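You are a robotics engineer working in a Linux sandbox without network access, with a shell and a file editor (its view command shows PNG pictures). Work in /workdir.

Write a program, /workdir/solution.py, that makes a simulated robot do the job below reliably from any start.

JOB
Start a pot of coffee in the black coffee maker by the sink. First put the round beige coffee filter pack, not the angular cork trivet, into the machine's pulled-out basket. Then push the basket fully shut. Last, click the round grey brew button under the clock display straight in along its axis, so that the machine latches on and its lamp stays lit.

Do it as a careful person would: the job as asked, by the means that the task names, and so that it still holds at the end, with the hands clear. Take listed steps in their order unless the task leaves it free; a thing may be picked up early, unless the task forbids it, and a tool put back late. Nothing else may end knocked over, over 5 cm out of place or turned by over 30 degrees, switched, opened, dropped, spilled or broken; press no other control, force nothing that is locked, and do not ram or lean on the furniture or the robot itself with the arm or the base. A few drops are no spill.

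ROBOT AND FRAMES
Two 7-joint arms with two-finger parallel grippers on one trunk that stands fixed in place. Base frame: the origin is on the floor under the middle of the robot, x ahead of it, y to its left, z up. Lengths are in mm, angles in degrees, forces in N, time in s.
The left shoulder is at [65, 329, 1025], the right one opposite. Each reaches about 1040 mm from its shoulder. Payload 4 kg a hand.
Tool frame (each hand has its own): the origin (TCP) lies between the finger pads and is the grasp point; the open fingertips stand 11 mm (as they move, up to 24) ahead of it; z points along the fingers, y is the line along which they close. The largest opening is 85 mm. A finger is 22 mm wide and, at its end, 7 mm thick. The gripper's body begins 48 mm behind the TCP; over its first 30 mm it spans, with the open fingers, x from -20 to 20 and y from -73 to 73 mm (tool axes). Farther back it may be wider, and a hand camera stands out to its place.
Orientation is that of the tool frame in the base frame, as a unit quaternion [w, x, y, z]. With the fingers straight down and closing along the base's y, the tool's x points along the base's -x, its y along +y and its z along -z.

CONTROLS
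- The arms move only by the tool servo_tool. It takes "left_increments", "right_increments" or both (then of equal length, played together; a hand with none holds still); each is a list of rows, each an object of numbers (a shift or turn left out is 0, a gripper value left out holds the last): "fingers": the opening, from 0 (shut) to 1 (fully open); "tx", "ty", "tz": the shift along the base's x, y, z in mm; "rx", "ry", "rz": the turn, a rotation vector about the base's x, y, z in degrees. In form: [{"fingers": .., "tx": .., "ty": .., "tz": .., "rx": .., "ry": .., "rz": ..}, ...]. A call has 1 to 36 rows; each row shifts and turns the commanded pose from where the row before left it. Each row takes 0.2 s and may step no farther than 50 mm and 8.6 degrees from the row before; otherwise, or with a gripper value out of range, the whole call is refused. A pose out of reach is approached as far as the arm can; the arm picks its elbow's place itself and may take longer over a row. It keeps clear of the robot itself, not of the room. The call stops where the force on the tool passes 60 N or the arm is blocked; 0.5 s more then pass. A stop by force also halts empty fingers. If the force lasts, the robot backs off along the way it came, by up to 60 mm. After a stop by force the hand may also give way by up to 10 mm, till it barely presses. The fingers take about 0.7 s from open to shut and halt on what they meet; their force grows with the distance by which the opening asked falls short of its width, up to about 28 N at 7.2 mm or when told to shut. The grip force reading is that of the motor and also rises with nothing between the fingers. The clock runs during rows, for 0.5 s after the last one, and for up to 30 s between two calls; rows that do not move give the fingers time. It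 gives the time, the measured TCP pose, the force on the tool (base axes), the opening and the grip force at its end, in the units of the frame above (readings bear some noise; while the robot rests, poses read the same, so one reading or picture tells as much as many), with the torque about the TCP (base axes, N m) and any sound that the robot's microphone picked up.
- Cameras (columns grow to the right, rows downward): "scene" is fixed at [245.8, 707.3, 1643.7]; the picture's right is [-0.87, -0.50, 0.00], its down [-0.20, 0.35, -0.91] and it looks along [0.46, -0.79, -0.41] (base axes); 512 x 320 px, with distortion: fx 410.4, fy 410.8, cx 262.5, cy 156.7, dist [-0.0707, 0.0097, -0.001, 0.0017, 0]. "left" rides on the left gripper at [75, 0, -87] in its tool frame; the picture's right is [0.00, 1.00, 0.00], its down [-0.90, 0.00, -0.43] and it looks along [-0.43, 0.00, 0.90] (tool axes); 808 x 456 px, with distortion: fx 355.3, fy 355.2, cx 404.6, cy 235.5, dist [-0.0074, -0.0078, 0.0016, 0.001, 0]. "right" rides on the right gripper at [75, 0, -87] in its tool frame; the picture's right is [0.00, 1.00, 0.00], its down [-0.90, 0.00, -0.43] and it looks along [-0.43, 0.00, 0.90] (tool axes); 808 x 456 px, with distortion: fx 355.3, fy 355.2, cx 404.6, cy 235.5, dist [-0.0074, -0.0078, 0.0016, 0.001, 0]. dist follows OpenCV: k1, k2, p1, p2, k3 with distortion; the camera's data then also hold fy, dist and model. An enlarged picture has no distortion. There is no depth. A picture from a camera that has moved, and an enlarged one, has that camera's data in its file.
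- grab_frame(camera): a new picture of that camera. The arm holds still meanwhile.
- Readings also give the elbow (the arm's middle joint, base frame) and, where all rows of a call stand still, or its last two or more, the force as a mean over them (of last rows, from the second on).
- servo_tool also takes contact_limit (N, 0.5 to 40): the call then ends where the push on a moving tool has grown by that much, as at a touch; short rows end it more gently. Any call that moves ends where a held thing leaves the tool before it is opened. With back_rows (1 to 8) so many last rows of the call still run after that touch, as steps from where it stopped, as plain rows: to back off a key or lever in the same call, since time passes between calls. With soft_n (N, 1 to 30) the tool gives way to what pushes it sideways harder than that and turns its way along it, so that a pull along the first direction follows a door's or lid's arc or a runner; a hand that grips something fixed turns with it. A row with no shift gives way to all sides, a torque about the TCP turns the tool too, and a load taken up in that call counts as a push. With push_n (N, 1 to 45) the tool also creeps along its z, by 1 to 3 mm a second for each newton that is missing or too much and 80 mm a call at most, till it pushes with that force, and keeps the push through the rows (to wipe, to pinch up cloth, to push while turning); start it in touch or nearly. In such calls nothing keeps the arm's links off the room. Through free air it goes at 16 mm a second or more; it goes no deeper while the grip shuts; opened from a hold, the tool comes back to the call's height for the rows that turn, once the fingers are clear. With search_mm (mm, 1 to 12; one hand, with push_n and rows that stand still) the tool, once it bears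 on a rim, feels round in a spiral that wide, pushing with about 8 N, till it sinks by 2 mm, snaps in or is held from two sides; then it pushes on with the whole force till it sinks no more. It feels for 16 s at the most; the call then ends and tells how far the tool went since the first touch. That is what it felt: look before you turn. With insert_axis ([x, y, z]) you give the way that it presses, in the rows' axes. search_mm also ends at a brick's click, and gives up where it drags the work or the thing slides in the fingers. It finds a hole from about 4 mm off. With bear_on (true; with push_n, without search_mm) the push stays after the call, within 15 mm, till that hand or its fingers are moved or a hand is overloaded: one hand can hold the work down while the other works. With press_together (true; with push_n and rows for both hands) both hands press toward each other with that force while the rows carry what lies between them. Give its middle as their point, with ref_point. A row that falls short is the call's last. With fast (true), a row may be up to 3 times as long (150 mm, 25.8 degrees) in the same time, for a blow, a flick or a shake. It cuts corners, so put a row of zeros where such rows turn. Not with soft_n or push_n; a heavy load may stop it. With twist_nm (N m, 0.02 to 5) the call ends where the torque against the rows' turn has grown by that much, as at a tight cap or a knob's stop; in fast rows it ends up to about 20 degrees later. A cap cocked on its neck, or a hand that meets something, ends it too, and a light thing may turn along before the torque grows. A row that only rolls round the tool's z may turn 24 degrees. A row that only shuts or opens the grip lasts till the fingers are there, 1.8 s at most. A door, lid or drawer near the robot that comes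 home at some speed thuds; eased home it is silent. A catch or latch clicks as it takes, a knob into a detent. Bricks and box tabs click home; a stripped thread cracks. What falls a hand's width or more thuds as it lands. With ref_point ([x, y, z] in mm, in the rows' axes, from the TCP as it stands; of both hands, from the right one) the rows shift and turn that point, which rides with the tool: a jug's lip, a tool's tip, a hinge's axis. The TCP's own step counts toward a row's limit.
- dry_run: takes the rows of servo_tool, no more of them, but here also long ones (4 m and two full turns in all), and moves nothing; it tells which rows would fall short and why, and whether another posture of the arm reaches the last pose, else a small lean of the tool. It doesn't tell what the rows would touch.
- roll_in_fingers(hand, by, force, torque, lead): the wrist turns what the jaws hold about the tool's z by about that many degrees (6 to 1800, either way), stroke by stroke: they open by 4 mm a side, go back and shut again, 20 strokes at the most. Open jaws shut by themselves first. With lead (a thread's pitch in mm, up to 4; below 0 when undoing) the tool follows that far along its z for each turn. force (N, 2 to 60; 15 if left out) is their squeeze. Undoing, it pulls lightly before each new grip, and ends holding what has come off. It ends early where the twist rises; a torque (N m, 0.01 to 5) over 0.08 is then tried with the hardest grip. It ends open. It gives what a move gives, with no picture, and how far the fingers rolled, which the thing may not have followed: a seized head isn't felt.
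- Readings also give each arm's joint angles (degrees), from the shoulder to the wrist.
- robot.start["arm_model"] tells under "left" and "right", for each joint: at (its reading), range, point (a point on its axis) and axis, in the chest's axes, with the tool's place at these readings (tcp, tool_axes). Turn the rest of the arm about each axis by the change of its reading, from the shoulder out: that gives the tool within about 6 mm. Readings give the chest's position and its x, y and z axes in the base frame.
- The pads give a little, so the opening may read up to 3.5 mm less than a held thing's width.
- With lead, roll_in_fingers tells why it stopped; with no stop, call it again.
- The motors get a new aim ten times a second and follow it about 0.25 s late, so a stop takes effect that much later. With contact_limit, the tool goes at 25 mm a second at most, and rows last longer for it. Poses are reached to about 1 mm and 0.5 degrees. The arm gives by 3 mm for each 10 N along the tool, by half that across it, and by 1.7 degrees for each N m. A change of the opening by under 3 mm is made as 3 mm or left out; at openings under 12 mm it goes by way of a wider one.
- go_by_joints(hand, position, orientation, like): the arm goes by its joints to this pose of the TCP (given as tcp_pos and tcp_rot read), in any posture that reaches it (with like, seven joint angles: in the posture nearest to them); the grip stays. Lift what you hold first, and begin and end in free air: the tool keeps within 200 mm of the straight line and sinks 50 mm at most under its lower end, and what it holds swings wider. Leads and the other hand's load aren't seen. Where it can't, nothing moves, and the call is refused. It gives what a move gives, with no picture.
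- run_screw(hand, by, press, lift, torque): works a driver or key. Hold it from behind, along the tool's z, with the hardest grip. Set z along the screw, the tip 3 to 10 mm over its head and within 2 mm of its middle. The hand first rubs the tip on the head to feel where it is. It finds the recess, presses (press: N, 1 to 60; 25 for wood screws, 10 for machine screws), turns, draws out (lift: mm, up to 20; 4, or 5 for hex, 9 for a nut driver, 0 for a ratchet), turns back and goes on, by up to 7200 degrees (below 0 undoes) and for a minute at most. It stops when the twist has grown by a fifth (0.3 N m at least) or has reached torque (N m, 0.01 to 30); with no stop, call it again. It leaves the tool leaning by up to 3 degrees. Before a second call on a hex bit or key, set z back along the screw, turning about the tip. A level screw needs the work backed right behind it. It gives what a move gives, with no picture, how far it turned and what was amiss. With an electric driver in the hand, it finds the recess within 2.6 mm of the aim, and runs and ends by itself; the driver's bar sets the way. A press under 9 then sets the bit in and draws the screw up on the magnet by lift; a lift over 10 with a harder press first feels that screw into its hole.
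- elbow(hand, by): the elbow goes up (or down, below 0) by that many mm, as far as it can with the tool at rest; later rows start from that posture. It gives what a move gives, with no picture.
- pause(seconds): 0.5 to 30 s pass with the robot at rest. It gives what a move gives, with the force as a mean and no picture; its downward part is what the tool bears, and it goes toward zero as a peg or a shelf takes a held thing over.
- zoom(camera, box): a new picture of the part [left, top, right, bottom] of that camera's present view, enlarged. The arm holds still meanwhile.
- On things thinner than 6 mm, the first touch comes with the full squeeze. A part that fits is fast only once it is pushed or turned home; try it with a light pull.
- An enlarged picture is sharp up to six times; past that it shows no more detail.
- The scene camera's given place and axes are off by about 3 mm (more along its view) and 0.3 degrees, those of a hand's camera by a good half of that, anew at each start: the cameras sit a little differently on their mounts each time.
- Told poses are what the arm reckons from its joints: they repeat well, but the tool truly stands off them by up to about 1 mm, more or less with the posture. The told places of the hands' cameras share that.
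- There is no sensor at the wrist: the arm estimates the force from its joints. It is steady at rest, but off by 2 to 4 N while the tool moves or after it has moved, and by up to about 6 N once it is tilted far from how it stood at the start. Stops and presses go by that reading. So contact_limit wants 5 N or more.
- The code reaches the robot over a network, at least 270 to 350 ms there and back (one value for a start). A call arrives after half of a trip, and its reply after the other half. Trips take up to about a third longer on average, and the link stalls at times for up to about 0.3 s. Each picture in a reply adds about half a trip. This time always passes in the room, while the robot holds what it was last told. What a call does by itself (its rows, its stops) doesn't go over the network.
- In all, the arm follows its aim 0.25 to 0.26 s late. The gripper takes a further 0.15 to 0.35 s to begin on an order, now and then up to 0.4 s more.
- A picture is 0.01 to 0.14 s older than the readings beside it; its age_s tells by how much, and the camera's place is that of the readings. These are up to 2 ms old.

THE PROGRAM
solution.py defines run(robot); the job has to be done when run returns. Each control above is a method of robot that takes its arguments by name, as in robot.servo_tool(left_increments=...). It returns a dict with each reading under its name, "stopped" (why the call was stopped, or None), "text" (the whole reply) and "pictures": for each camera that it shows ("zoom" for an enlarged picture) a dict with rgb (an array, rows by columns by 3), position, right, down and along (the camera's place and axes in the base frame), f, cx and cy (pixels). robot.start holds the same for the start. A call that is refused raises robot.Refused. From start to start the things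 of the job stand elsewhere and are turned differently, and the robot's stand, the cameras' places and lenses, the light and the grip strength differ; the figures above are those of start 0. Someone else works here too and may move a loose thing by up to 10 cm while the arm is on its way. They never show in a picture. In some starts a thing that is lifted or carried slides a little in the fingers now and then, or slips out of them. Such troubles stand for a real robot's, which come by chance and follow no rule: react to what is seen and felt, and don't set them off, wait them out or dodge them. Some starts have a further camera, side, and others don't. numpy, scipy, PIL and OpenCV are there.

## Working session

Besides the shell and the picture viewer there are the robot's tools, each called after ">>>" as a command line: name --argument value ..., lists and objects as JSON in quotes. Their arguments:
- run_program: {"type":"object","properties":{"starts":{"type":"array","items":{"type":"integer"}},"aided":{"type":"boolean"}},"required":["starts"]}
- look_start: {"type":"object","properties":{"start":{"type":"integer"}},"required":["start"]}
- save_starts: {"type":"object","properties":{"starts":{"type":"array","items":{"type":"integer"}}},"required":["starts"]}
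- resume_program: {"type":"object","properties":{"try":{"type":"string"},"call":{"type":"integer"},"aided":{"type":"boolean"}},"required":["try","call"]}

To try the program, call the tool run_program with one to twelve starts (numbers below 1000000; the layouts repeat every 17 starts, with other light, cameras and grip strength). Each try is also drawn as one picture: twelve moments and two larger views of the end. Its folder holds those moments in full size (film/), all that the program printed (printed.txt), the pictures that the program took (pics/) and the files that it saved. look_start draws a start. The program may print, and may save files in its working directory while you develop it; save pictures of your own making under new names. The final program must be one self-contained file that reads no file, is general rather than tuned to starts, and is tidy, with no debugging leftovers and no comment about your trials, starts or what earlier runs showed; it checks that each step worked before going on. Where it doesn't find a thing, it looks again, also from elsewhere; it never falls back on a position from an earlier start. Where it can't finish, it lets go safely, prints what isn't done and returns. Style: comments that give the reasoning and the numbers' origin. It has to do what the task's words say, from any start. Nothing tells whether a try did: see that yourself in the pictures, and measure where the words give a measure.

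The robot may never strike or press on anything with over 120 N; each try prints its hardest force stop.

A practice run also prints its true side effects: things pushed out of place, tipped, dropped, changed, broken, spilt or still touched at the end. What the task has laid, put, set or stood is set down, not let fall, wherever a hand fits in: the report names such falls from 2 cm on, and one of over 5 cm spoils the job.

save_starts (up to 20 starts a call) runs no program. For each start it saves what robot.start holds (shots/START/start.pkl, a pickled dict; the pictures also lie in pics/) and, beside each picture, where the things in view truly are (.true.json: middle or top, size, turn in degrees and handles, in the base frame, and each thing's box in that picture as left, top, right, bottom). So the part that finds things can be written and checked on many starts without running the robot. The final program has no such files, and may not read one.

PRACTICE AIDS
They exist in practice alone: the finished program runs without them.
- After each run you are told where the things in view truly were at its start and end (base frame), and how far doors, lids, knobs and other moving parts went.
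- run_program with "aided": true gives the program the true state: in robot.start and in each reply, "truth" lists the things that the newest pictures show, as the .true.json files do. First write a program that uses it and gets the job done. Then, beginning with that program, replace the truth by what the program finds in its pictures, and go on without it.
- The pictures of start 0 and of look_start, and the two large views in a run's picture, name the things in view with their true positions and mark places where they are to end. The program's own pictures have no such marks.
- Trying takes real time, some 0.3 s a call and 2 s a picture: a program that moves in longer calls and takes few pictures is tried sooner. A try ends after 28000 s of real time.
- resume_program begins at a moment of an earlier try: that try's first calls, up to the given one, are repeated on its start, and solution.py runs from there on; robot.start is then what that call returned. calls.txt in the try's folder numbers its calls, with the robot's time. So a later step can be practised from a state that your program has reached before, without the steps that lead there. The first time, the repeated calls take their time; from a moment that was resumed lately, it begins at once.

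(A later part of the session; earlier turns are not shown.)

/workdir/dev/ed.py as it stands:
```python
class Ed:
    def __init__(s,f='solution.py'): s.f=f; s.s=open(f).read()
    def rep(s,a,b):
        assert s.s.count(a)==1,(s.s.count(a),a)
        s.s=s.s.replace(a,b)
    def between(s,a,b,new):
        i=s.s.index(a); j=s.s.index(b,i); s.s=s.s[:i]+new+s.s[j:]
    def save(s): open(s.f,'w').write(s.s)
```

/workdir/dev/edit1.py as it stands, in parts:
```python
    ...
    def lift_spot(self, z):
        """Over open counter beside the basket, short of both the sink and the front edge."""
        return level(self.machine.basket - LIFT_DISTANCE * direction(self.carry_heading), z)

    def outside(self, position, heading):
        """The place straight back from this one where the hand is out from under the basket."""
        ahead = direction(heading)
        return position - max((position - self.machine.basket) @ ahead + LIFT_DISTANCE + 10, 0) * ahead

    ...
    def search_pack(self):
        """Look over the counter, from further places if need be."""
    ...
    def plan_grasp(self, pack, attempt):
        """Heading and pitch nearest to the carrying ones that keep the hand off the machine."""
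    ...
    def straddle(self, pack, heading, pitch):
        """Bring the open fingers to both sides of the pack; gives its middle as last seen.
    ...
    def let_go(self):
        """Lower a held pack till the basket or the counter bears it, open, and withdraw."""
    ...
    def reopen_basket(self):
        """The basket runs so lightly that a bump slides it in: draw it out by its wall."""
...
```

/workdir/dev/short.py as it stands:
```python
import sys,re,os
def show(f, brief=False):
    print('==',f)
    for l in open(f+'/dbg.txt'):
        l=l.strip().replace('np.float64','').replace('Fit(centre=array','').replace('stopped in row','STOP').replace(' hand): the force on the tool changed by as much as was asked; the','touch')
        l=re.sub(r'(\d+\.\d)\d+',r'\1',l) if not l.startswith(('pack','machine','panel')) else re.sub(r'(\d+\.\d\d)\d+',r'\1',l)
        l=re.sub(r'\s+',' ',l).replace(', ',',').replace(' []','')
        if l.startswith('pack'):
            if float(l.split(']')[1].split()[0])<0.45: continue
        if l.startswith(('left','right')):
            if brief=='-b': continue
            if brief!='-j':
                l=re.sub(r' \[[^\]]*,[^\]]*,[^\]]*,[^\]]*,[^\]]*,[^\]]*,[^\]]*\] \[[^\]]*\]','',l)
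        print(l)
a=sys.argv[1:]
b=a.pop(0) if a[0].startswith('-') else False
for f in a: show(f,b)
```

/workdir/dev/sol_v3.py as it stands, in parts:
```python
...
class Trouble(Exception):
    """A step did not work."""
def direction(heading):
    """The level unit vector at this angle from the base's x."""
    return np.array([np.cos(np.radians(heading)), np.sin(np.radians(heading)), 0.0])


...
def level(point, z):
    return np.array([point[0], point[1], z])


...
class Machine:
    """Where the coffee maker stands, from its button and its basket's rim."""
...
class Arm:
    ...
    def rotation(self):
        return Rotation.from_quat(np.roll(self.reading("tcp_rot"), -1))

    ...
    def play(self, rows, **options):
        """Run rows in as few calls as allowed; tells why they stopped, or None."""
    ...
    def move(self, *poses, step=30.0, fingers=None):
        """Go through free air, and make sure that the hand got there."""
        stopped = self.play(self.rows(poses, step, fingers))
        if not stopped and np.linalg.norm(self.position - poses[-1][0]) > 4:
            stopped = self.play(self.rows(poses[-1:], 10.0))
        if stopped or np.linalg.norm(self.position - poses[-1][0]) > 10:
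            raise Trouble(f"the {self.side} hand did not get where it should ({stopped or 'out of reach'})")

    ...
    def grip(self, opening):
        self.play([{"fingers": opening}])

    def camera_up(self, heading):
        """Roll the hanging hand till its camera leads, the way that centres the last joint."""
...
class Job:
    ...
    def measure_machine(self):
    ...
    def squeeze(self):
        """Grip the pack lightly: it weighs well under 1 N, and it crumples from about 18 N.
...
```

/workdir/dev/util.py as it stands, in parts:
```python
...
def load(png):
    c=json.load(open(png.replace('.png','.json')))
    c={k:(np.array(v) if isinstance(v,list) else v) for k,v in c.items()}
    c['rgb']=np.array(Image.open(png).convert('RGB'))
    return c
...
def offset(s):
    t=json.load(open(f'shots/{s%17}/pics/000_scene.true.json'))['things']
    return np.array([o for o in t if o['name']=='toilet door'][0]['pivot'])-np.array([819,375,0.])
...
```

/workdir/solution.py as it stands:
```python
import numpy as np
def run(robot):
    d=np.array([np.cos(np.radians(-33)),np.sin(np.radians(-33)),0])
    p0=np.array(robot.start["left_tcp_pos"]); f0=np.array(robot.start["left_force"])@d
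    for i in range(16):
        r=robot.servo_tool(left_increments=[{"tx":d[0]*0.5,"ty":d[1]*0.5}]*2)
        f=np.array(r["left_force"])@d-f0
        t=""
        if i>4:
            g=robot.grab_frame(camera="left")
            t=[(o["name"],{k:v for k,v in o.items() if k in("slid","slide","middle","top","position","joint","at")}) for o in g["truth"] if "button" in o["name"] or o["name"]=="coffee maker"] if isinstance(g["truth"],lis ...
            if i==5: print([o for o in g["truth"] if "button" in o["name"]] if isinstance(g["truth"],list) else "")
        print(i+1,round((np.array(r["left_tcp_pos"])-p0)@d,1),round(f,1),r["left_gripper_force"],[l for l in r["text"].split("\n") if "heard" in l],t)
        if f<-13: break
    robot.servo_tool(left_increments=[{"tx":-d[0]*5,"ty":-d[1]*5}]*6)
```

>>> resume_program --try "runs/011_start3" --call 50 --aided true

```text
start 3: the program ran to its end; ended at 147 s after 28 calls; force stops 0; side effects: none; picture: runs/012_start3/film.png
truly, at the start (base frame, mm): coffee filter pack middle [647.0, -176.0, 933.0], turned -133.0 degrees; coffee filter basket middle [829.0, -179.0, 1131.0], slid to 140.0 (shut 0.0, open 140.0); toilet door middle [573.0, 580.0, 896.0], turned to 0.0 degrees (shut 0.0, open 100.0); tap spout middle [708.0, -660.0, 1002.0], turned to 0.0 degrees (shut 0.0, open 80.0)
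truly, at the end (base frame, mm): coffee filter pack middle [909.0, -52.0, 1133.0], turned -138.0 degrees; coffee filter basket middle [906.0, -62.0, 1131.0], slid to 0.0 (shut 0.0, open 140.0); brew button middle [832.0, -5.0, 1169.0], slid to -0.0 (shut 0.0, open 3.0); coffee maker lid middle [908.0, -56.0, 1243.0], turned to 0.0 degrees (shut 0.0, open 130.0); coffee carafe middle [902.0, -29.0, 1029.0], turned -73.0 degrees; coffee maker middle [938.0, -74.0, 1078.0], turned -123.0 degrees; cork trivet middle [966.0, -302.0, 926.0], turned -110.0 degrees; tap spout middle [708.0, -660.0, 1002.0], turned to 0.0 degrees (shut 0.0, open 80.0); hot tap middle [797.0, -702.0, 969.0], turned to 0.0 degrees (shut 0.0, open 120.0)
truly, parts that move: coffee filter basket slides from 0 (shut) to 140 (open) mm: 140 at the start, -0 to 140 on the way, 0 at the end; toilet door turns from 0 (shut) to 100 (open) degrees: 0 at the start, 0 to 0 on the way, 0 at the end; tap spout turns from 0 (shut) to 80 (open) degrees: 0 at the start, 0 to 0 on the way, 0 at the end; coffee maker lid turns from 0 (shut) to 130 (open) degrees: 0 at the start, 0 to 0 on the way, 0 at the end; top sink drawer slides from 0 (shut) to 352 (open) mm: 0 at the start, 0 to 0 on the way, 0 at the end; hot tap turns from 0 (shut) to 120 (open) degrees: 0 at the start, 0 to 0 on the way, 0 at the end; brew button slides from 0 (shut) to 3 (open) mm: -0 at the start, -0 to 3 on the way, -0 at the end
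1 0.6 -1.3 17.4 [] 
2 1.9 -1.3 16.5 [] 
3 2.8 -1.8 16.7 [] 
4 4.1 -0.8 17.3 [] 
5 4.7 -1.0 16.5 [] 
[{'name': 'brew button', 'centre': [832.0, -5.0, 1169.0], 'handles': [[831.0, -4.0, 1169.0]], 'moves': 'slides', 'axis': [0.84, -0.54, 0.0], 'now': -0.0, 'shut_open': [0.0, 3.0]}]
6 5.7 -1.4 16.5 [] [('brew button', {}), ('coffee maker', {})]
7 7.4 -2.2 16.8 [] [('brew button', {}), ('coffee maker', {})]
8 7.7 -3.3 11.4 [] [('brew button', {}), ('coffee maker', {})]
9 8.2 -2.3 11.6 [] [('brew button', {}), ('coffee maker', {})]
10 9.2 -3.6 10.7 [] [('brew button', {}), ('coffee maker', {})]
11 9.7 -4.0 11.1 ['heard: click'] [('brew button', {}), ('coffee maker', {})]
12 10.7 -5.4 11.5 [] [('brew button', {}), ('coffee maker', {})]
13 10.8 -6.9 11.0 [] [('brew button', {}), ('coffee maker', {})]
14 10.8 -9.3 11.1 [] [('brew button', {}), ('coffee maker', {})]
15 11.0 -12.2 11.3 [] [('brew button', {}), ('coffee maker', {})]
16 11.6 -12.9 10.9 [] [('brew button', {}), ('coffee maker', {})]
```

```bash
cd /workdir && cp dev/sol_v3.py solution.py && python dev/short.py -j runs/011_start15 | uniq | grep -v "^pack" | sed -n 11,36p | cut -c1-220
```

```text
right 28.3 [ 557.2 -168.2 1098.3] [-1.9,1.3,2.0] 85.2 0.1 [67.0,2.0,40.6,116.7,48.5,20.6,-61.1] [74.1,-316.0,1445.0]
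grasp [ 832.2 -242.2 932.5 ] 17.2 48
right 33.0 [ 765.9 -263.4 960.7] [1.0,0.4,1.1] 85.2 0.1 [-12.1,37.9,-20.6,87.4,2.7,15.7,15.3] [309.8,-389.0,1358.0]
right 34.8 [ 765.5 -263.2 961. ] [0.4,1.0,1.4] 85.2 0.1 [-12.1,37.8,-20.6,87.5,2.7,15.6,15.3] [309.0,-388.9,1359.1]
right 36.0 [ 753.8 -266.6 962. ] [0.1,0.2,2.0] 85.2 0.1 [-13.2,36.5,-21.3,90.1,2.5,14.4,15.6] [301.1,-393.2,1364.1]
left 37.8 [ 742.1 111. 1167.5] [-2.3,0.0,0.5] 85.2 0.0 [-34.6,52.1,-71.2,104.7,9.2,-32.2,40.7] [325.0,525.1,1287.9]
panel ([ 865.42,27.97,1167.84]),support=(0.86),seen=(1.0)) ([ 865.90,-140.47,1152.52 ]),support=(0.69),seen=(1.0)) 139.78
left 40.4 [ 631.3 183.4 1168.6] [-0.3,-0.5,-0.3] 85.2 0.0 [-55.9,48.4,-82.0,124.7,13.1,-36.0,37.7] [225.1,593.1,1309.0]
right 43.5 [ 557.3 -169.4 1097.9] [-1.5,0.4,1.4] 85.2 0.1 [65.9,2.0,40.2,116.2,45.1,20.5,-58.0] [74.2,-315.8,1444.8]
grasp [ 903.5 -296.2 932.8] 17.2 48
right 49.6 [ 837.2 -315.4 961.4] [-1.2,0.2,0.0] 85.2 0.0 [-14.2,46.4,-19.0,70.0,-3.5,25.6,25.4] [352.1,-410.1,1317.1]
right 54.1 [ 876.4 -307.3 942.2] [-1.2,2.2,2.9] 85.2 0.0 [-11.1,52.6,-17.3,60.1,-2.6,29.1,24.6] [386.0,-400.0,1282.1]
right 57.8 [ 906.8 -296.2 943.5] [-0.7,0.6,1.9] 85.2 0.0 [-8.2,56.9,-15.6,50.0,-2.2,34.3,23.0] [407.1,-385.9,1255.9]
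right 62.6 [ 906.6 -296.3 935.5] [-0.4,-0.2,3.6] 85.2 0.0 [-8.5,57.2,-15.9,51.0,-2.3,32.9,23.5] [407.9,-388.0,1253.9] STOP 17 (righttouch
right 64.1 [ 906.3 -296.1 937.3] [-0.2,0.4,2.7] 85.2 0.0 [-8.2,56.9,-15.4,51.2,-2.2,32.7,22.7] [407.2,-386.1,1255.9]
right 66.0 [ 906.4 -295.9 936.8] [-0.4,1.1,2.7] 83.2 5.5 [-7.8,57.1,-14.9,50.5,-2.0,33.6,22.3] [407.9,-383.0,1255.0]
right 67.3 [ 906.7 -296.3 937.9] [-0.6,1.4,3.4] 82.8 8.7 [-7.9,57.1,-15.0,50.4,-2.0,33.7,22.4] [407.9,-384.0,1255.0] STOP 2 (right hand): the held thing left the tool; the commanded pose is now the
right 69.3 [ 906.1 -296.2 963.3] [1.6,1.6,1.6] 82.4 13.4 [-7.6,55.7,-14.7,48.4,-2.0,37.0,21.7] [402.9,-381.1,1263.1]
slide [ 3.5 3.1 -1.7]
right 75.3 [ 731.8 -152.7 963.3] [-0.7,-0.2,2.1] 82.4 13.5 [30.2,34.3,18.3,92.0,-5.0,13.6,-9.4] [268.8,-214.9,1371.0]
right 78.8 [ 731.3 -152.8 1183.4] [-1.9,1.3,1.3] 82.4 13.5 [30.1,25.2,20.0,64.3,-2.5,50.3,-8.9] [220.1,-244.1,1405.1]
slide [ 3.5 2.2 -0.7]
right 82.6 [ 862.2 -142.8 1170. ] [-0.3,1.4,-0.9] 82.0 9.4 [18.9,49.7,17.2,21.6,-8.6,67.5,-7.1] [366.0,-231.1,1295.9]
right 85.9 [ 862.7 -142.2 1146.5] [-1.4,2.1,1.2] 82.0 9.0 [20.1,47.9,17.1,30.0,-8.2,61.1,-6.7] [356.0,-227.9,1306.1]
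right 89.6 [ 862.6 -142.3 1141.7] [-1.3,0.6,3.0] 82.0 8.9 [20.2,47.6,17.0,31.5,-8.2,59.9,-6.8] [355.0,-228.1,1306.9] STOP 14 (righttouch
right 91.2 [ 862.7 -142.2 1141.5] [-1.5,1.8,2.1] 85.2 0.0 [20.1,48.1,17.1,30.0,-8.1,61.3,-6.8] [357.1,-227.0,1304.0]
```

```bash
cd /workdir && python - <<'E'
import sys; sys.path.insert(0,'dev')
from ed import Ed
e=Ed()
e.rep('''            self.right.play([{"fingers": 1.0}, {"fingers": float(opening / JAWS)}])
            if self.right.grip_force > 7:
                return
''','''            self.right.grip(opening)
            if self.right.grip_force > 7:
                return
            self.right.grip(JAWS)
''')
e.rep('''    def grip(self, opening):
        self.play([{"fingers": opening}])
''','''    def grip(self, opening):
        """Ask for this opening in mm; the second row lets the force settle."""
        self.play([{"fingers": float(opening / JAWS)}] * 2)
''')
e.rep('''        right.grip(1.0)
''','''        right.grip(JAWS)
''')
e.rep('self.right.grip_force > 2','self.right.grip_force > 1.2')
e.rep('''        dbg("slide", pack - origin)
''','''        dbg("slide", pack - origin)
        # The grip slackens when the pack turns a flat side to the pads.
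        if right.grip_force < 4.5:
            right.grip(right.width - 4)
''')
e.rep('''# Force limits for one push after another, till it works.
PUSHES = (TOUCH, 9, 13, 19, 28)
''','''# Force limits for one push after another, till it works. The first bottoms the button
# (about 4 N) whatever the estimate's error, and stays under the 12 N that shift the machine.
PUSHES = (10, 14, 20, 28)
''')
e.save()
E
cat > dev/t5.py <<'E'
import sys; sys.path.insert(0,'dev'); sys.path.insert(0,'.')
import numpy as np, solution as S, json
from util import offset
b=np.array([831,66.5,1169.]); j=S.Job.__new__(S.Job); j.machine=S.Machine(b,b+94*S.direction(-33)-140*S.direction(57))
starts=[]
for s in range(17):
    t=json.load(open(f'shots/{s}/pics/000_scene.true.json'))['things']
    starts.append((np.array([o for o in t if 'pack' in o['name']][0]['centre'])-offset(s))[:2])
starts=np.array(starts)
print('rows: depth; columns: along 280..760 step 15; 4/3/2 = pitch 48/40/32, lower-case = tight, # none, blank = out of 100 mm')
for d in range(880,490,-15):
    row=''
    for a in range(280,761,15):
        p=np.array([(a+d)/2**.5,(a-d)/2**.5,930])
        dist=np.linalg.norm(starts-p[:2],axis=1).min()
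        if dist>105: row+='  '; continue
        if np.linalg.norm((p-j.machine.axis)[:2])<125 : row+='M '; continue
        try:
            h,pt=j.plan_grasp(p,0); c={48:'4',45:'4',40:'3',32:'2'}[pt]
        except S.Trouble: c='#'
        row+=c+('*' if dist<9 else ' ')
    print(d,row)
E
python dev/t5.py
```

```text
rows: depth; columns: along 280..760 step 15; 4/3/2 = pitch 48/40/32, lower-case = tight, # none, blank = out of 100 mm
880                                                                   
865                                                                   
850                                                                   
835                                                                   
820                   4 4 4 4                                         
805             4 4 4 4 4 4 4 4 4                                     
790           4 4 4 4 4 4 4 4 4 4 4                                   
775         4 4 4 4 4 4 4 4 4 4 4 3 3                                 
760       4 4 4 4 4 4 4 4 4 3 3 3 3 2 2                               
745       4 4 4 4 4 4 4 4 3 3 3 3 2 2 2                               
730       4 4 4 4 4 4 4 4 3 3 3 3 2 2 2                               
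715       4 4 4 4 4 4 4*4 3*3 3 2 2 2 2                               
700       4 4 4 4 4 4 4 4*3 3 2 2 2 2 2                               
685       4 4 4 4 4 4 4 4 3 3 2 2 2 2 2                               
670       4 4 4 4 4 4 4*4 3 3 2 2 2 2 M M                             
655       4 4 4 4 4 4 4*4 3 3 2 2 2 2 M M                             
640       4 4 4 4 4 4 4 4*4 3 2 2 2 2 M M M                           
625       4 4 4 4 4 4 4 4 4 3 3 2 2 2 M M M                           
610       4 4 4 4 4 4 4 4*4*4 3*3 2 2 M M M                           
595     4 4 4 4 4 4 4 4 4 4 4 4 3 3 3 M M M M                         
580   4 4 4 4 4 4 4 4 4 4 4 4 4 4 4 4 4 M M M                         
565   4 4 4 4 4 4 4 4 4*4*4 4 4 4 4 4 4 M M M                         
550 4 4 4 4 4 4 4 4 4 4*4*4 4*4 4*4 4 4 4 M M                         
535 4 4 4 4 4 4 4 4*4 4 4 4 4 4*4 4 4 4 4 4 M                         
520 4 4 4 4 4 4 4 4 4 4 4 4 4 4 4 4 4 4 4 4 4                         
505   4 4 4 4 4 4 4 4 4 4 4 4 4 4 4 4 4 4 4 4                         
```

```bash
cd /workdir && cp solution.py dev/main.py && cat > dev/harness.py <<'E'


# ======================= practice harness
STARTS = __STARTS__
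SCEN = __SCEN__
_run = run
def run(robot):
    things = robot.start["truth"]
    things = things if isinstance(things, list) else things["things"]
    p = np.array([o for o in things if "pack" in o["name"]][0]["centre"])[:2]
    lay = int(np.linalg.norm(np.array(STARTS) - p, axis=1).argmin())
    kind, *arg = SCEN[lay]
    print("scenario", lay, kind, arg)
    job = Job(robot); right = job.right
    job.measure_machine(); m = job.machine
    right.camera_up(job.carry_heading)
    right.camera_up = lambda h: None
    if kind == "bump":
        way = m.shutward; rotation = aim(m.heading + 78, 8)
        job.search_pack()
        home = m.axis - TAB_REACH * way - TAB_BELOW_RIM * UP - rotation.apply([0, 0, SHUT_TIP])
        clear = home - 175 * way
        around = level(m.basket - 175 * direction(m.heading + 60), home[2] + 10)
        right.move((around, aim(m.heading + 60, 18)), (clear, rotation), fingers=0.0)
        right.move((home - arg[0] * way, rotation), step=4.0)
        right.move((clear, rotation), (around, aim(m.heading + 60, 18)), (job.lift_spot(job.carry_height), aim(job.carry_heading, 45)), fingers=1.0)
        job.reopen_basket()
    else:
        for i in range(3):
            try:
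                pack = job.search_pack()
                heading, pitch = job.plan_grasp(pack, 0)
                job.straddle(pack, heading, pitch); job.squeeze(); break
            except Trouble:
                job.let_go()
        raised = right.position + 25 * UP; rot = right.rotation
        right.move((raised, rot), step=6.0)
        right.move((job.outside(raised, heading), rot), (job.lift_spot(raised[2]), aim(job.carry_heading, pitch)), step=15.0)
        if kind == "place":
            a, d = arg
            target = np.array([(a + d) / 2 ** .5, (a - d) / 2 ** .5, 930]) + level(m.button - [831, 66.5, 0], 0)
            heading, pitch = job.plan_grasp(target, 0)
            # put down at the lift spot, regrip at the right pitch so that the pack stays level
            if pitch < 44:
                job.let_go(); pack = job.search_pack()
                job.straddle(pack, job.carry_heading, pitch); job.squeeze()
                right.move((right.position + 20 * UP, right.rotation), step=6.0)
            t = level(target, raised[2] - 5); rot = aim(heading, pitch)
            right.move((job.outside(t - 60 * direction(heading), heading), rot), (t, rot), step=12.0)
            job.let_go()
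        elif kind == "drop":
            rot = aim(job.carry_heading, job.carry_pitch)
            z = job.carry_height if len(arg) < 2 else m.counter + arg[1]
            right.move((job.lift_spot(z), rot), step=20.0)
            right.move((level(m.basket - arg[0] * direction(job.carry_heading), z), rot), step=15.0)
            right.grip(JAWS); robot.pause(seconds=1)
            g = robot.grab_frame(camera="right")
            print([(o["name"], o["centre"]) for o in g["truth"] if "filter" in o["name"] and "centre" in o])
            def fetch(pack, attempt, first=[True], real=job.fetch_pack):
                if first[0]:
                    first[0] = False
                    raise Trouble("dropped")
                real(pack, attempt)
            job.fetch_pack = fetch
            def search(first=[True], real=job.search_pack):
                if first[0]:
                    first[0] = False
                    return np.zeros(3)
                return real()
            job.search_pack = search
    job.measure_machine = lambda: None
    globals()["Job"] = lambda robot: job
    _run(robot)
E
cat > dev/mk.py <<'E'
import sys,json
starts=[]
for s in range(17):
    t=json.load(open(f'shots/{s}/pics/000_scene.true.json'))['things']
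    starts.append([o for o in t if 'pack' in o['name']][0]['centre'][:2])
open('solution.py','w').write(open('dev/main.py').read()+open('dev/harness.py').read().replace('__STARTS__',repr(starts)).replace('__SCEN__',sys.argv[1]))
E
python dev/mk.py "{0:('place',470,670),6:('place',490,745),7:('place',340,760),14:('place',560,535),1:('drop',135),2:('drop',85),4:('drop',60),8:('drop',35),11:('bump',65)}" && python -c "import solution"
```

```text
(no output)
```

>>> run_program --starts '[0,6,7,14,1,2,4,8,11]' --aided true

```text
start 0: the program ran to its end; ended at 328 s after 157 calls; force stops 0; side effects: none; picture: runs/013_start0/film.png
truly, at the start (base frame, mm): coffee filter pack middle [687.0, -102.0, 931.0], turned 130.0 degrees; inside of the coffee filter basket top [834.0, -102.0, 1124.0], turned -123.0 degrees; coffee filter basket middle [829.0, -109.0, 1131.0], slid to 140.0 (shut 0.0, open 140.0); brew button middle [832.0, 66.0, 1169.0], slid to -0.0 (shut 0.0, open 3.0); tap spout middle [708.0, -589.0, 1002.0], turned to 0.0 degrees (shut 0.0, open 80.0); toilet door middle [573.0, 651.0, 896.0], turned to 0.0 degrees (shut 0.0, open 100.0)
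truly, at the end (base frame, mm): coffee filter pack middle [910.0, 19.0, 1133.0], turned 108.0 degrees; coffee filter basket middle [906.0, 9.0, 1131.0], slid to 0.0 (shut 0.0, open 140.0); brew button middle [832.0, 66.0, 1169.0], slid to -0.0 (shut 0.0, open 3.0); cork trivet middle [966.0, -232.0, 926.0], turned -110.0 degrees; coffee maker lid middle [908.0, 15.0, 1243.0], turned to 0.0 degrees (shut 0.0, open 130.0); coffee maker middle [938.0, -3.0, 1078.0], turned -123.0 degrees; coffee carafe middle [902.0, 42.0, 1029.0], turned -73.0 degrees; tap spout middle [708.0, -589.0, 1002.0], turned to 0.0 degrees (shut 0.0, open 80.0); hot tap middle [797.0, -631.0, 969.0], turned to 0.0 degrees (shut 0.0, open 120.0)
truly, parts that move: coffee filter basket slides from 0 (shut) to 140 (open) mm: 140 at the start, -0 to 140 on the way, 0 at the end; brew button slides from 0 (shut) to 3 (open) mm: -0 at the start, -0 to 2.5 on the way, -0 at the end; tap spout turns from 0 (shut) to 80 (open) degrees: 0 at the start, 0 to 0 on the way, 0 at the end; toilet door turns from 0 (shut) to 100 (open) degrees: 0 at the start, 0 to 0 on the way, 0 at the end; coffee maker lid turns from 0 (shut) to 130 (open) degrees: 0 at the start, 0 to 0 on the way, 0 at the end; top sink drawer slides from 0 (shut) to 352 (open) mm: 0 at the start, 0 to 0 on the way, 0 at the end; hot tap turns from 0 (shut) to 120 (open) degrees: 0 at the start, 0 to 0 on the way, 0 at the end
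scenario 0 place [470, 670]
Trying again: the pack is no longer where it was.
Trying again: the pack lies too close to the machine for the hand.
Trying again: the pack lies too close to the machine for the hand.
Trying again: the pack lies too close to the machine for the hand.
Trying again: the pack lies too close to the machine for the hand.
Trying again: the hand is too flat for the basket and has to take the pack anew.
The pack is in the basket, the basket is shut and the lamp is lit.

start 6: the program crashed; ended at 73 s after 35 calls; force stops 0; side effects: none; picture: runs/013_start6/film.png
truly, at the start (base frame, mm): coffee filter pack middle [780.0, -145.0, 930.0], turned 24.0 degrees; inside of the coffee filter basket top [869.0, -138.0, 1124.0], turned -123.0 degrees; coffee filter basket middle [865.0, -144.0, 1131.0], slid to 140.0 (shut 0.0, open 140.0); brew button middle [868.0, 30.0, 1169.0], slid to -0.0 (shut 0.0, open 3.0); toilet door middle [608.0, 615.0, 896.0], turned to 0.0 degrees (shut 0.0, open 100.0)
truly, at the end (base frame, mm): coffee filter pack middle [750.0, -101.0, 930.0], turned 28.0 degrees; inside of the coffee filter basket top [869.0, -138.0, 1124.0], turned -123.0 degrees; coffee filter basket middle [865.0, -144.0, 1131.0], slid to 140.0 (shut 0.0, open 140.0); brew button middle [868.0, 30.0, 1169.0], slid to -0.0 (shut 0.0, open 3.0); coffee carafe middle [937.0, 6.0, 1029.0], turned -73.0 degrees; cork trivet middle [1002.0, -267.0, 926.0], turned -110.0 degrees; top sink drawer middle [926.0, -89.0, 716.0], slid to 0.0 (shut 0.0, open 352.0); coffee maker middle [973.0, -38.0, 1078.0], turned -123.0 degrees; coffee maker lid middle [943.0, -21.0, 1243.0], turned to 0.0 degrees (shut 0.0, open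 130.0)
truly, parts that move: coffee filter basket slides from 0 (shut) to 140 (open) mm: 140 at the start, 140 to 140 on the way, 140 at the end; brew button slides from 0 (shut) to 3 (open) mm: -0 at the start, -0 to -0 on the way, -0 at the end; toilet door turns from 0 (shut) to 100 (open) degrees: 0 at the start, 0 to 0 on the way, 0 at the end; coffee maker lid turns from 0 (shut) to 130 (open) degrees: 0 at the start, 0 to 0 on the way, 0 at the end; top sink drawer slides from 0 (shut) to 352 (open) mm: 0 at the start, 0 to 0 on the way, 0 at the end
scenario 6 place [490, 745]
Traceback (most recent call last):
  File "solution.py", line 857, in run
    job.straddle(pack, job.carry_heading, pitch); job.squeeze()
    ~~~~~~~~~~~~^^^^^^^^^^^^^^^^^^^^^^^^^^^^^^^^
  File "solution.py", line 586, in straddle
    raise Trouble("the pack is no longer where it was")
<run_path>.Trouble: the pack is no longer where it was

start 7: the program ran to its end; ended at 178 s after 76 calls; force stops 0; side effects: none; picture: runs/013_start7/film.png
truly, at the start (base frame, mm): coffee filter pack middle [721.0, -120.0, 931.0], turned -123.0 degrees; inside of the coffee filter basket top [869.0, -138.0, 1124.0], turned -123.0 degrees; coffee filter basket middle [865.0, -144.0, 1131.0], slid to 140.0 (shut 0.0, open 140.0); brew button middle [868.0, 30.0, 1169.0], slid to -0.0 (shut 0.0, open 3.0); tap spout middle [744.0, -624.0, 1002.0], turned to 0.0 degrees (shut 0.0, open 80.0); toilet door middle [608.0, 615.0, 896.0], turned to 0.0 degrees (shut 0.0, open 100.0)
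truly, at the end (base frame, mm): coffee filter pack middle [945.0, -19.0, 1133.0], turned -124.0 degrees; coffee filter basket middle [941.0, -27.0, 1131.0], slid to 0.0 (shut 0.0, open 140.0); brew button middle [868.0, 30.0, 1169.0], slid to -0.0 (shut 0.0, open 3.0); coffee maker lid middle [943.0, -21.0, 1243.0], turned to 0.0 degrees (shut 0.0, open 130.0); cork trivet middle [1002.0, -267.0, 926.0], turned -110.0 degrees; coffee maker middle [973.0, -38.0, 1078.0], turned -123.0 degrees; coffee carafe middle [937.0, 6.0, 1029.0], turned -73.0 degrees; tap spout middle [744.0, -624.0, 1002.0], turned to 0.0 degrees (shut 0.0, open 80.0); hot tap middle [832.0, -667.0, 969.0], turned to 0.0 degrees (shut 0.0, open 120.0)
truly, parts that move: coffee filter basket slides from 0 (shut) to 140 (open) mm: 140 at the start, -0 to 140 on the way, 0 at the end; brew button slides from 0 (shut) to 3 (open) mm: -0 at the start, -0 to 2 on the way, -0 at the end; tap spout turns from 0 (shut) to 80 (open) degrees: 0 at the start, 0 to 0 on the way, 0 at the end; toilet door turns from 0 (shut) to 100 (open) degrees: 0 at the start, 0 to 0 on the way, 0 at the end; coffee maker lid turns from 0 (shut) to 130 (open) degrees: 0 at the start, 0 to 0 on the way, 0 at the end; top sink drawer slides from 0 (shut) to 352 (open) mm: 0 at the start, 0 to 0 on the way, 0 at the end; hot tap turns from 0 (shut) to 120 (open) degrees: 0 at the start, 0 to 0 on the way, 0 at the end
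scenario 7 place [340, 760]
The pack is in the basket, the basket is shut and the lamp is lit.

start 14: the program ran to its end; ended at 189 s after 84 calls; force stops 0; side effects: none; picture: runs/013_start14/film.png
truly, at the start (base frame, mm): coffee filter pack middle [675.0, -96.0, 931.0], turned -28.0 degrees; coffee filter basket middle [794.0, -144.0, 1131.0], slid to 140.0 (shut 0.0, open 140.0); toilet door middle [537.0, 615.0, 896.0], turned to 0.0 degrees (shut 0.0, open 100.0); tap spout middle [673.0, -624.0, 1002.0], turned to 0.0 degrees (shut 0.0, open 80.0)
truly, at the end (base frame, mm): coffee filter pack middle [878.0, -20.0, 1133.0], turned -29.0 degrees; coffee filter basket middle [870.0, -27.0, 1131.0], slid to 0.0 (shut 0.0, open 140.0); brew button middle [797.0, 30.0, 1169.0], slid to -0.0 (shut 0.0, open 3.0); cork trivet middle [931.0, -267.0, 926.0], turned -110.0 degrees; coffee maker lid middle [872.0, -21.0, 1243.0], turned to 0.0 degrees (shut 0.0, open 130.0); coffee maker middle [903.0, -38.0, 1078.0], turned -123.0 degrees; coffee carafe middle [866.0, 6.0, 1029.0], turned -73.0 degrees; tap spout middle [673.0, -624.0, 1002.0], turned to 0.0 degrees (shut 0.0, open 80.0); hot tap middle [762.0, -667.0, 969.0], turned to 0.0 degrees (shut 0.0, open 120.0)
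truly, parts that move: coffee filter basket slides from 0 (shut) to 140 (open) mm: 140 at the start, -0 to 140 on the way, 0 at the end; toilet door turns from 0 (shut) to 100 (open) degrees: 0 at the start, 0 to 0 on the way, 0 at the end; tap spout turns from 0 (shut) to 80 (open) degrees: 0 at the start, 0 to 0 on the way, 0 at the end; brew button slides from 0 (shut) to 3 (open) mm: -0 at the start, -0 to 2.2 on the way, -0 at the end; coffee maker lid turns from 0 (shut) to 130 (open) degrees: 0 at the start, 0 to 0 on the way, 0 at the end; top sink drawer slides from 0 (shut) to 352 (open) mm: 0 at the start, 0 to 0 on the way, 0 at the end; hot tap turns from 0 (shut) to 120 (open) degrees: 0 at the start, 0 to 0 on the way, 0 at the end
scenario 14 place [560, 535]
The pack is in the basket, the basket is shut and the lamp is lit.

start 1: the program ran to its end; ended at 199 s after 98 calls; force stops 0; side effects: none; picture: runs/013_start1/film.png
truly, at the start (base frame, mm): coffee filter pack middle [712.0, -41.0, 931.0], turned -140.0 degrees; coffee filter basket middle [829.0, -109.0, 1131.0], slid to 140.0 (shut 0.0, open 140.0); brew button middle [832.0, 66.0, 1169.0], slid to -0.0 (shut 0.0, open 3.0); tap spout middle [708.0, -589.0, 1002.0], turned to 0.0 degrees (shut 0.0, open 80.0); toilet door middle [573.0, 651.0, 896.0], turned to 0.0 degrees (shut 0.0, open 100.0); hot tap middle [797.0, -631.0, 969.0], turned to 0.0 degrees (shut 0.0, open 120.0)
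truly, at the end (base frame, mm): coffee filter pack middle [915.0, 21.0, 1133.0], turned -132.0 degrees; coffee filter basket middle [906.0, 9.0, 1131.0], slid to 0.0 (shut 0.0, open 140.0); brew button middle [832.0, 66.0, 1169.0], slid to -0.0 (shut 0.0, open 3.0); cork trivet middle [966.0, -232.0, 926.0], turned -110.0 degrees; coffee maker lid middle [907.0, 15.0, 1243.0], turned to 0.0 degrees (shut 0.0, open 130.0); coffee maker middle [938.0, -3.0, 1078.0], turned -123.0 degrees; coffee carafe middle [902.0, 42.0, 1029.0], turned -73.0 degrees; tap spout middle [708.0, -589.0, 1002.0], turned to 0.0 degrees (shut 0.0, open 80.0); hot tap middle [797.0, -631.0, 969.0], turned to 0.0 degrees (shut 0.0, open 120.0)
truly, parts that move: coffee filter basket slides from 0 (shut) to 140 (open) mm: 140 at the start, -0 to 140 on the way, 0 at the end; brew button slides from 0 (shut) to 3 (open) mm: -0 at the start, -0 to 2.5 on the way, -0 at the end; tap spout turns from 0 (shut) to 80 (open) degrees: 0 at the start, 0 to 0 on the way, 0 at the end; toilet door turns from 0 (shut) to 100 (open) degrees: 0 at the start, 0 to 0 on the way, 0 at the end; hot tap turns from 0 (shut) to 120 (open) degrees: 0 at the start, 0 to 0 on the way, 0 at the end; coffee maker lid turns from 0 (shut) to 130 (open) degrees: 0 at the start, 0 to 0 on the way, 0 at the end; top sink drawer slides from 0 (shut) to 352 (open) mm: 0 at the start, 0 to 0 on the way, 0 at the end
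scenario 1 drop [135]
[('coffee filter pack', [699.0, -117.0, 931.0]), ('coffee filter basket', [829.0, -109.0, 1131.0])]
Trying again: dropped.
The pack is in the basket, the basket is shut and the lamp is lit.

start 2: the program crashed; ended at 52 s after 23 calls; force stops 0; side effects: coffee filter pack1 is still touched; picture: runs/013_start2/film.png
truly, at the start (base frame, mm): coffee filter pack middle [763.0, -175.0, 930.0], turned 136.0 degrees; inside of the coffee filter basket top [834.0, -102.0, 1124.0], turned -123.0 degrees; coffee filter basket middle [829.0, -109.0, 1131.0], slid to 140.0 (shut 0.0, open 140.0); brew button middle [832.0, 66.0, 1169.0], slid to -0.0 (shut 0.0, open 3.0); tap spout middle [708.0, -589.0, 1002.0], turned to 0.0 degrees (shut 0.0, open 80.0); toilet door middle [573.0, 651.0, 896.0], turned to 0.0 degrees (shut 0.0, open 100.0); hot tap middle [797.0, -631.0, 969.0], turned to 0.0 degrees (shut 0.0, open 120.0)
truly, at the end (base frame, mm): coffee filter pack middle [765.0, -171.0, 930.0], turned 138.0 degrees; inside of the coffee filter basket top [834.0, -102.0, 1124.0], turned -123.0 degrees; coffee filter basket middle [829.0, -109.0, 1131.0], slid to 140.0 (shut 0.0, open 140.0); brew button middle [832.0, 66.0, 1169.0], slid to -0.0 (shut 0.0, open 3.0); cork trivet middle [966.0, -232.0, 926.0], turned -110.0 degrees; coffee carafe middle [902.0, 42.0, 1029.0], turned -73.0 degrees; coffee maker middle [938.0, -3.0, 1078.0], turned -123.0 degrees; top sink drawer middle [891.0, -54.0, 716.0], slid to 0.0 (shut 0.0, open 352.0); coffee maker lid middle [907.0, 15.0, 1243.0], turned to 0.0 degrees (shut 0.0, open 130.0); coffee maker cord middle [1158.0, -89.0, 927.0]; tap spout middle [708.0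, -589.0, 1002.0], turned to 0.0 degrees (shut 0.0, open 80.0); teak pot stand middle [1177.0, -287.0, 936.0], turned -118.0 degrees; teak pot stand middle [1181.0, -283.0, 925.0], turned -123.0 degrees
truly, parts that move: coffee filter basket slides from 0 (shut) to 140 (open) mm: 140 at the start, 140 to 140 on the way, 140 at the end; brew button slides from 0 (shut) to 3 (open) mm: -0 at the start, -0 to -0 on the way, -0 at the end; tap spout turns from 0 (shut) to 80 (open) degrees: 0 at the start, 0 to 0 on the way, 0 at the end; toilet door turns from 0 (shut) to 100 (open) degrees: 0 at the start, 0 to 0 on the way, 0 at the end; hot tap turns from 0 (shut) to 120 (open) degrees: 0 at the start, 0 to 0 on the way, 0 at the end; coffee maker lid turns from 0 (shut) to 130 (open) degrees: 0 at the start, 0 to 0 on the way, 0 at the end; top sink drawer slides from 0 (shut) to 352 (open) mm: 0 at the start, 0 to 0 on the way, 0 at the end
scenario 2 drop [85]
Traceback (most recent call last):
  File "solution.py", line 848, in run
    right.move((raised, rot), step=6.0)
    ~~~~~~~~~~^^^^^^^^^^^^^^^^^^^^^^^^^
  File "solution.py", line 375, in move
    raise Trouble(f"the {self.side} hand did not get where it should ({stopped or 'out of reach'})")
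<run_path>.Trouble: the right hand did not get where it should (stopped in row 2 (right hand): the held thing left the tool; the commanded pose is now the measured one)

start 4: the program ran to its end; ended at 119 s after 55 calls; force stops 0; side effects: none; picture: runs/013_start4/film.png
truly, at the start (base frame, mm): coffee filter pack middle [694.0, -95.0, 930.0], turned 125.0 degrees; inside of the coffee filter basket top [834.0, -102.0, 1124.0], turned -123.0 degrees; coffee filter basket middle [829.0, -109.0, 1131.0], slid to 140.0 (shut 0.0, open 140.0); brew button middle [832.0, 66.0, 1169.0], slid to -0.0 (shut 0.0, open 3.0); tap spout middle [708.0, -589.0, 1002.0], turned to 0.0 degrees (shut 0.0, open 80.0); toilet door middle [573.0, 651.0, 896.0], turned to 0.0 degrees (shut 0.0, open 100.0); hot tap middle [797.0, -631.0, 969.0], turned to 0.0 degrees (shut 0.0, open 120.0)
truly, at the end (base frame, mm): coffee filter pack middle [890.0, 14.0, 1133.0], turned 122.0 degrees; coffee filter basket middle [906.0, 9.0, 1131.0], slid to 0.0 (shut 0.0, open 140.0); brew button middle [832.0, 66.0, 1169.0], slid to -0.0 (shut 0.0, open 3.0); cork trivet middle [966.0, -232.0, 926.0], turned -110.0 degrees; coffee maker lid middle [907.0, 15.0, 1243.0], turned to 0.0 degrees (shut 0.0, open 130.0); coffee maker middle [938.0, -3.0, 1078.0], turned -123.0 degrees; coffee carafe middle [902.0, 42.0, 1029.0], turned -73.0 degrees; tap spout middle [708.0, -589.0, 1002.0], turned to 0.0 degrees (shut 0.0, open 80.0); hot tap middle [797.0, -631.0, 969.0], turned to 0.0 degrees (shut 0.0, open 120.0)
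truly, parts that move: coffee filter basket slides from 0 (shut) to 140 (open) mm: 140 at the start, -0 to 140 on the way, 0 at the end; brew button slides from 0 (shut) to 3 (open) mm: -0 at the start, -0 to 2 on the way, -0 at the end; tap spout turns from 0 (shut) to 80 (open) degrees: 0 at the start, 0 to 0 on the way, 0 at the end; toilet door turns from 0 (shut) to 100 (open) degrees: 0 at the start, 0 to 0 on the way, 0 at the end; hot tap turns from 0 (shut) to 120 (open) degrees: 0 at the start, 0 to 0 on the way, 0 at the end; coffee maker lid turns from 0 (shut) to 130 (open) degrees: 0 at the start, 0 to 0 on the way, 0 at the end; top sink drawer slides from 0 (shut) to 352 (open) mm: 0 at the start, 0 to 0 on the way, 0 at the end
scenario 4 drop [60]
[('coffee filter pack', [813.0, -104.0, 1133.0]), ('coffee filter basket', [829.0, -109.0, 1131.0])]
Trying again: dropped.
The pack is in the basket, the basket is shut and the lamp is lit.

start 8: the program ran to its end; ended at 122 s after 57 calls; force stops 0; side effects: none; picture: runs/013_start8/film.png
truly, at the start (base frame, mm): coffee filter pack middle [740.0, -127.0, 930.0], turned 179.0 degrees; inside of the coffee filter basket top [834.0, -102.0, 1124.0], turned -123.0 degrees; coffee filter basket middle [829.0, -109.0, 1131.0], slid to 140.0 (shut 0.0, open 140.0); tap spout middle [708.0, -589.0, 1002.0], turned to 0.0 degrees (shut 0.0, open 80.0); toilet door middle [573.0, 651.0, 896.0], turned to 0.0 degrees (shut 0.0, open 100.0); hot tap middle [797.0, -631.0, 969.0], turned to 0.0 degrees (shut 0.0, open 120.0)
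truly, at the end (base frame, mm): coffee filter pack middle [893.0, 15.0, 1133.0], turned -171.0 degrees; coffee filter basket middle [906.0, 9.0, 1131.0], slid to 0.0 (shut 0.0, open 140.0); brew button middle [832.0, 66.0, 1169.0], slid to -0.0 (shut 0.0, open 3.0); coffee maker lid middle [907.0, 15.0, 1243.0], turned to 0.0 degrees (shut 0.0, open 130.0); cork trivet middle [966.0, -232.0, 926.0], turned -110.0 degrees; coffee maker middle [938.0, -3.0, 1078.0], turned -123.0 degrees; coffee carafe middle [902.0, 42.0, 1029.0], turned -73.0 degrees; tap spout middle [708.0, -589.0, 1002.0], turned to 0.0 degrees (shut 0.0, open 80.0); hot tap middle [797.0, -631.0, 969.0], turned to 0.0 degrees (shut 0.0, open 120.0)
truly, parts that move: coffee filter basket slides from 0 (shut) to 140 (open) mm: 140 at the start, -0 to 140 on the way, 0 at the end; tap spout turns from 0 (shut) to 80 (open) degrees: 0 at the start, 0 to 0 on the way, 0 at the end; toilet door turns from 0 (shut) to 100 (open) degrees: 0 at the start, 0 to 0 on the way, 0 at the end; hot tap turns from 0 (shut) to 120 (open) degrees: 0 at the start, 0 to 0 on the way, 0 at the end; brew button slides from 0 (shut) to 3 (open) mm: -0 at the start, -0 to 2.4 on the way, -0 at the end; coffee maker lid turns from 0 (shut) to 130 (open) degrees: 0 at the start, 0 to 0 on the way, 0 at the end; top sink drawer slides from 0 (shut) to 352 (open) mm: 0 at the start, 0 to 0 on the way, 0 at the end
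scenario 8 drop [35]
[('coffee filter pack', [817.0, -104.0, 1133.0]), ('coffee filter basket', [829.0, -109.0, 1131.0])]
Trying again: dropped.
The pack is in the basket, the basket is shut and the lamp is lit.

start 11: the program ran to its end; ended at 171 s after 72 calls; force stops 0; side effects: none; picture: runs/013_start11/film.png
truly, at the start (base frame, mm): coffee filter pack middle [706.0, -96.0, 930.0], turned 62.0 degrees; inside of the coffee filter basket top [834.0, -102.0, 1124.0], turned -123.0 degrees; coffee filter basket middle [829.0, -109.0, 1131.0], slid to 140.0 (shut 0.0, open 140.0); brew button middle [832.0, 66.0, 1169.0], slid to -0.0 (shut 0.0, open 3.0); tap spout middle [708.0, -589.0, 1002.0], turned to 0.0 degrees (shut 0.0, open 80.0); toilet door middle [573.0, 651.0, 896.0], turned to 0.0 degrees (shut 0.0, open 100.0)
truly, at the end (base frame, mm): coffee filter pack middle [911.0, 16.0, 1133.0], turned 62.0 degrees; coffee filter basket middle [906.0, 9.0, 1131.0], slid to 0.0 (shut 0.0, open 140.0); brew button middle [832.0, 66.0, 1169.0], slid to -0.0 (shut 0.0, open 3.0); cork trivet middle [966.0, -232.0, 926.0], turned -110.0 degrees; coffee maker lid middle [907.0, 15.0, 1243.0], turned to 0.0 degrees (shut 0.0, open 130.0); coffee maker middle [938.0, -3.0, 1078.0], turned -123.0 degrees; coffee carafe middle [902.0, 42.0, 1029.0], turned -73.0 degrees; tap spout middle [708.0, -589.0, 1002.0], turned to 0.0 degrees (shut 0.0, open 80.0); hot tap middle [797.0, -631.0, 969.0], turned to 0.0 degrees (shut 0.0, open 120.0)
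truly, parts that move: coffee filter basket slides from 0 (shut) to 140 (open) mm: 140 at the start, -0 to 140 on the way, 0 at the end; brew button slides from 0 (shut) to 3 (open) mm: -0 at the start, -0 to 2.7 on the way, -0 at the end; tap spout turns from 0 (shut) to 80 (open) degrees: 0 at the start, 0 to 0 on the way, 0 at the end; toilet door turns from 0 (shut) to 100 (open) degrees: 0 at the start, 0 to 0 on the way, 0 at the end; coffee maker lid turns from 0 (shut) to 130 (open) degrees: 0 at the start, 0 to 0 on the way, 0 at the end; hot tap turns from 0 (shut) to 120 (open) degrees: 0 at the start, 0 to 0 on the way, 0 at the end; top sink drawer slides from 0 (shut) to 352 (open) mm: 0 at the start, 0 to 0 on the way, 0 at the end
scenario 11 bump [65]
The pack is in the basket, the basket is shut and the lamp is lit.
```

```bash
cd /workdir && cp dev/main.py solution.py && python dev/sum.py 'runs/013*'; python dev/short.py runs/013_start2 | uniq | tail -12 | cut -c1-170; python dev/short.py -b runs/013_start0 | uniq | grep -E "grasp|pack" | awk '!s[substr($0,1,14)]++' | cut -c1-90 | head -40
```

```text
013_start0 h-33.6 83.7/5N 82.8/8N 83.7/4N 83.1/9N | g5/32 open 138.7 open 140.1 open 140.2 open 140.5 open 134.5 | g29/32 81.6/1N 81.3/4N 81.3/7N slide [-4 2 1] open 134.4 | g5/48 81.9/1N 81.3/5N 81.3/7N 80.7/10N slide [2 -0 -2] slide [2 -0 -1] in basket [-2 1 3] push 2 open -1.0 <click> press 2 lamp 238 222
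013_start1 h-32.9 81.4/6N LEFT@[ 782.8 -106.9  936.5] 80.6/4N 80.3/8N <thud> open 134.1 in basket None in basket None | g-6/48 82.1/1N 82.1/3N 81.7/5N 81.4/9N slide [2 0 -1] slide [1 1 -1] 80.6/8N in basket [-1 2 -0] push -2 open -0.2 <click> press 2 lamp 228 218
013_start2 h-32.7 82.8/11N 82.8/5N LEFT@[ 763.5 -172.   944.7]
013_start4 h-32.7 82.8/4N 82.4/8N open 137.0 in basket [-23 -1 1] push -0 open 0.8 <click> press 2 lamp 237 232
013_start6 h-33.1 83.5/4N 83.2/8N
013_start7 h-33.7 83.2/5N 82.7/10N | g5/48 83.2/6N 82.7/11N slide [1 0 -1] slide [1 1 -1] in basket [-1 -1 -4] push -1 open -0.7 <click> press 3 lamp 255 235
013_start8 h-33.1 81.8/2N 81.5/6N 81.2/13N open 134.1 in basket [-18 -10 -6] push -3 open -0.4 <click> press 3 lamp 255 238
013_start11 h-33.4 open 62.6 open 140.1 | g6/48 83.2/5N 82.4/10N slide [1 -0 -1] slide [1 0 -0] in basket [-1 -0 2] push -2 open -0.5 <click> press 1 lamp 233 216
013_start14 h-32.4 80.2/4N 79.0/8N | g7/48 80.2/2N 80.2/4N 79.4/8N slide [1 1 -1] slide [1 1 -1] in basket [-1 -0 1] push -0 open 0.5 <click> press 3 lamp 250 230
right 35.4 [ 690.6 -179.3 959.6] [-0.1,2.3,1.6] 85.2 0.0
pack [ 762.9 -172. 927.1] 1.0 1.0 159 132 91
pack [ 722.8 -299.1 930.1] 0.47 0.47 49 43 36
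right 40.2 [ 730.4 -176.6 938.4] [-1.2,2.9,-0.1] 85.2 0.0
pack [ 762.9 -171.9 926.8] 0.93 1.0 138 111 73
pack [ 747.9 -272.5 931.7] 0.48 0.4 50 43 35
right 43.9 [ 763.6 -171.6 937.9] [-0.3,1.7,0.5] 85.2 0.2
pack [ 763.8 -169.5 926.7] 0.93 0.61 151 130 95
right 47.4 [ 763.5 -171.5 935.4] [-0.6,1.6,1.3] 85.2 0.1 STOP 10 (righttouch
right 48.9 [ 763.3 -171.4 937.1] [0.2,1.4,0.0] 85.2 0.0
right 50.1 [ 763.2 -171.5 938. ] [-0.5,1.5,0.4] 82.8 11.4
right 51.4 [ 763.5 -172. 944.7] [1.8,0.8,-1.1] 82.8 4.8 STOP 2 (right hand): the held thing left the tool; the commanded pose is now the
pack [ 686.1 -101.6 933.6] 0.97 1.0 183 149 106
pack [ 687.7 -102.3 931.9] 1.0 1.0 174 140 96
pack [ 687.3 -102.4 932.4] 0.97 1.0 165 128 83
pack [ 687.2 -102.5 933.3] 0.98 0.6 145 116 81
pack [ 695.9 -117. 933.8] 0.93 1.0 180 148 107
pack [ 696.8 -117.4 932.5] 0.96 1.0 177 143 99
pack [ 696.7 -117.4 932. ] 0.96 1.0 164 128 85
pack [ 696.3 -118. 932.7] 0.98 0.57 145 113 75
pack [ 696.2 -118. 932.6] 0.98 0.57 145 113 75
pack [ 802.2 -142. 935.2] 0.88 1.0 166 137 97
grasp [ 802.2 -142.0 935.1] 5.3 32
pack [ 890.6 -143.1 933.1] 0.75 1.0 185 159 123
pack [ 890.7 -143.1 933. ] 0.75 1.0 185 159 123
pack [ 883.9 -142. 938. ] 0.76 1.0 179 153 117
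pack [ 883.6 -142. 938.2] 0.75 1.0 179 153 117
pack [ 884.5 -142.4 937.5] 0.76 1.0 179 154 116
pack [ 884.6 -142.4 937.6] 0.76 1.0 201 172 132
pack [ 884. -142.4 937.6] 0.76 1.0 192 164 125
pack [ 884.2 -142. 937.7] 0.78 1.0 186 159 121
grasp [ 884.1 -141.9 937.6] 29.3 32
pack [ 892.2 -143.8 932. ] 0.97 1.0 179 152 116
pack [ 892.5 -143.5 931.1] 0.96 1.0 165 141 108
pack [ 892.4 -143.7 931.3] 1.0 0.54 126 103 72
pack [ 889.3 -141.5 956. ] 0.66 0.44 97 79 54
pack [ 889.1 -141.6 956.3] 0.69 0.44 96 77 53
pack [ 699. -111.3 933.5] 0.94 1.0 192 158 113
grasp [ 699.0 -111.3 933.5] 5.3 48
pack [ 700.2 -111.8 932. ] 1.0 1.0 164 131 91
pack [609.2 -46.3 903.7] 0.47 0.5 100 60 26
pack [ 700. -111.9 932.2] 0.96 1.0 145 112 74
pack [ 699.8 -111.8 932.3] 0.93 0.62 146 116 81
pack [ 701. -111.8 955.6] 1.0 0.51 133 104 71
pack [ 700.9 -111.8 955.6] 1.0 0.51 133 104 71
pack [ 701.5 -111.9 1179.5] 0.84 0.51 169 133 93
pack [ 701.4 -112. 1179.6] 0.86 0.51 169 133 93
pack [ 832.4 -98.8 1135.1] 0.85 1.0 134 103 69
pack [ 832.3 -98.8 1135.1] 0.83 1.0 134 103 69
```

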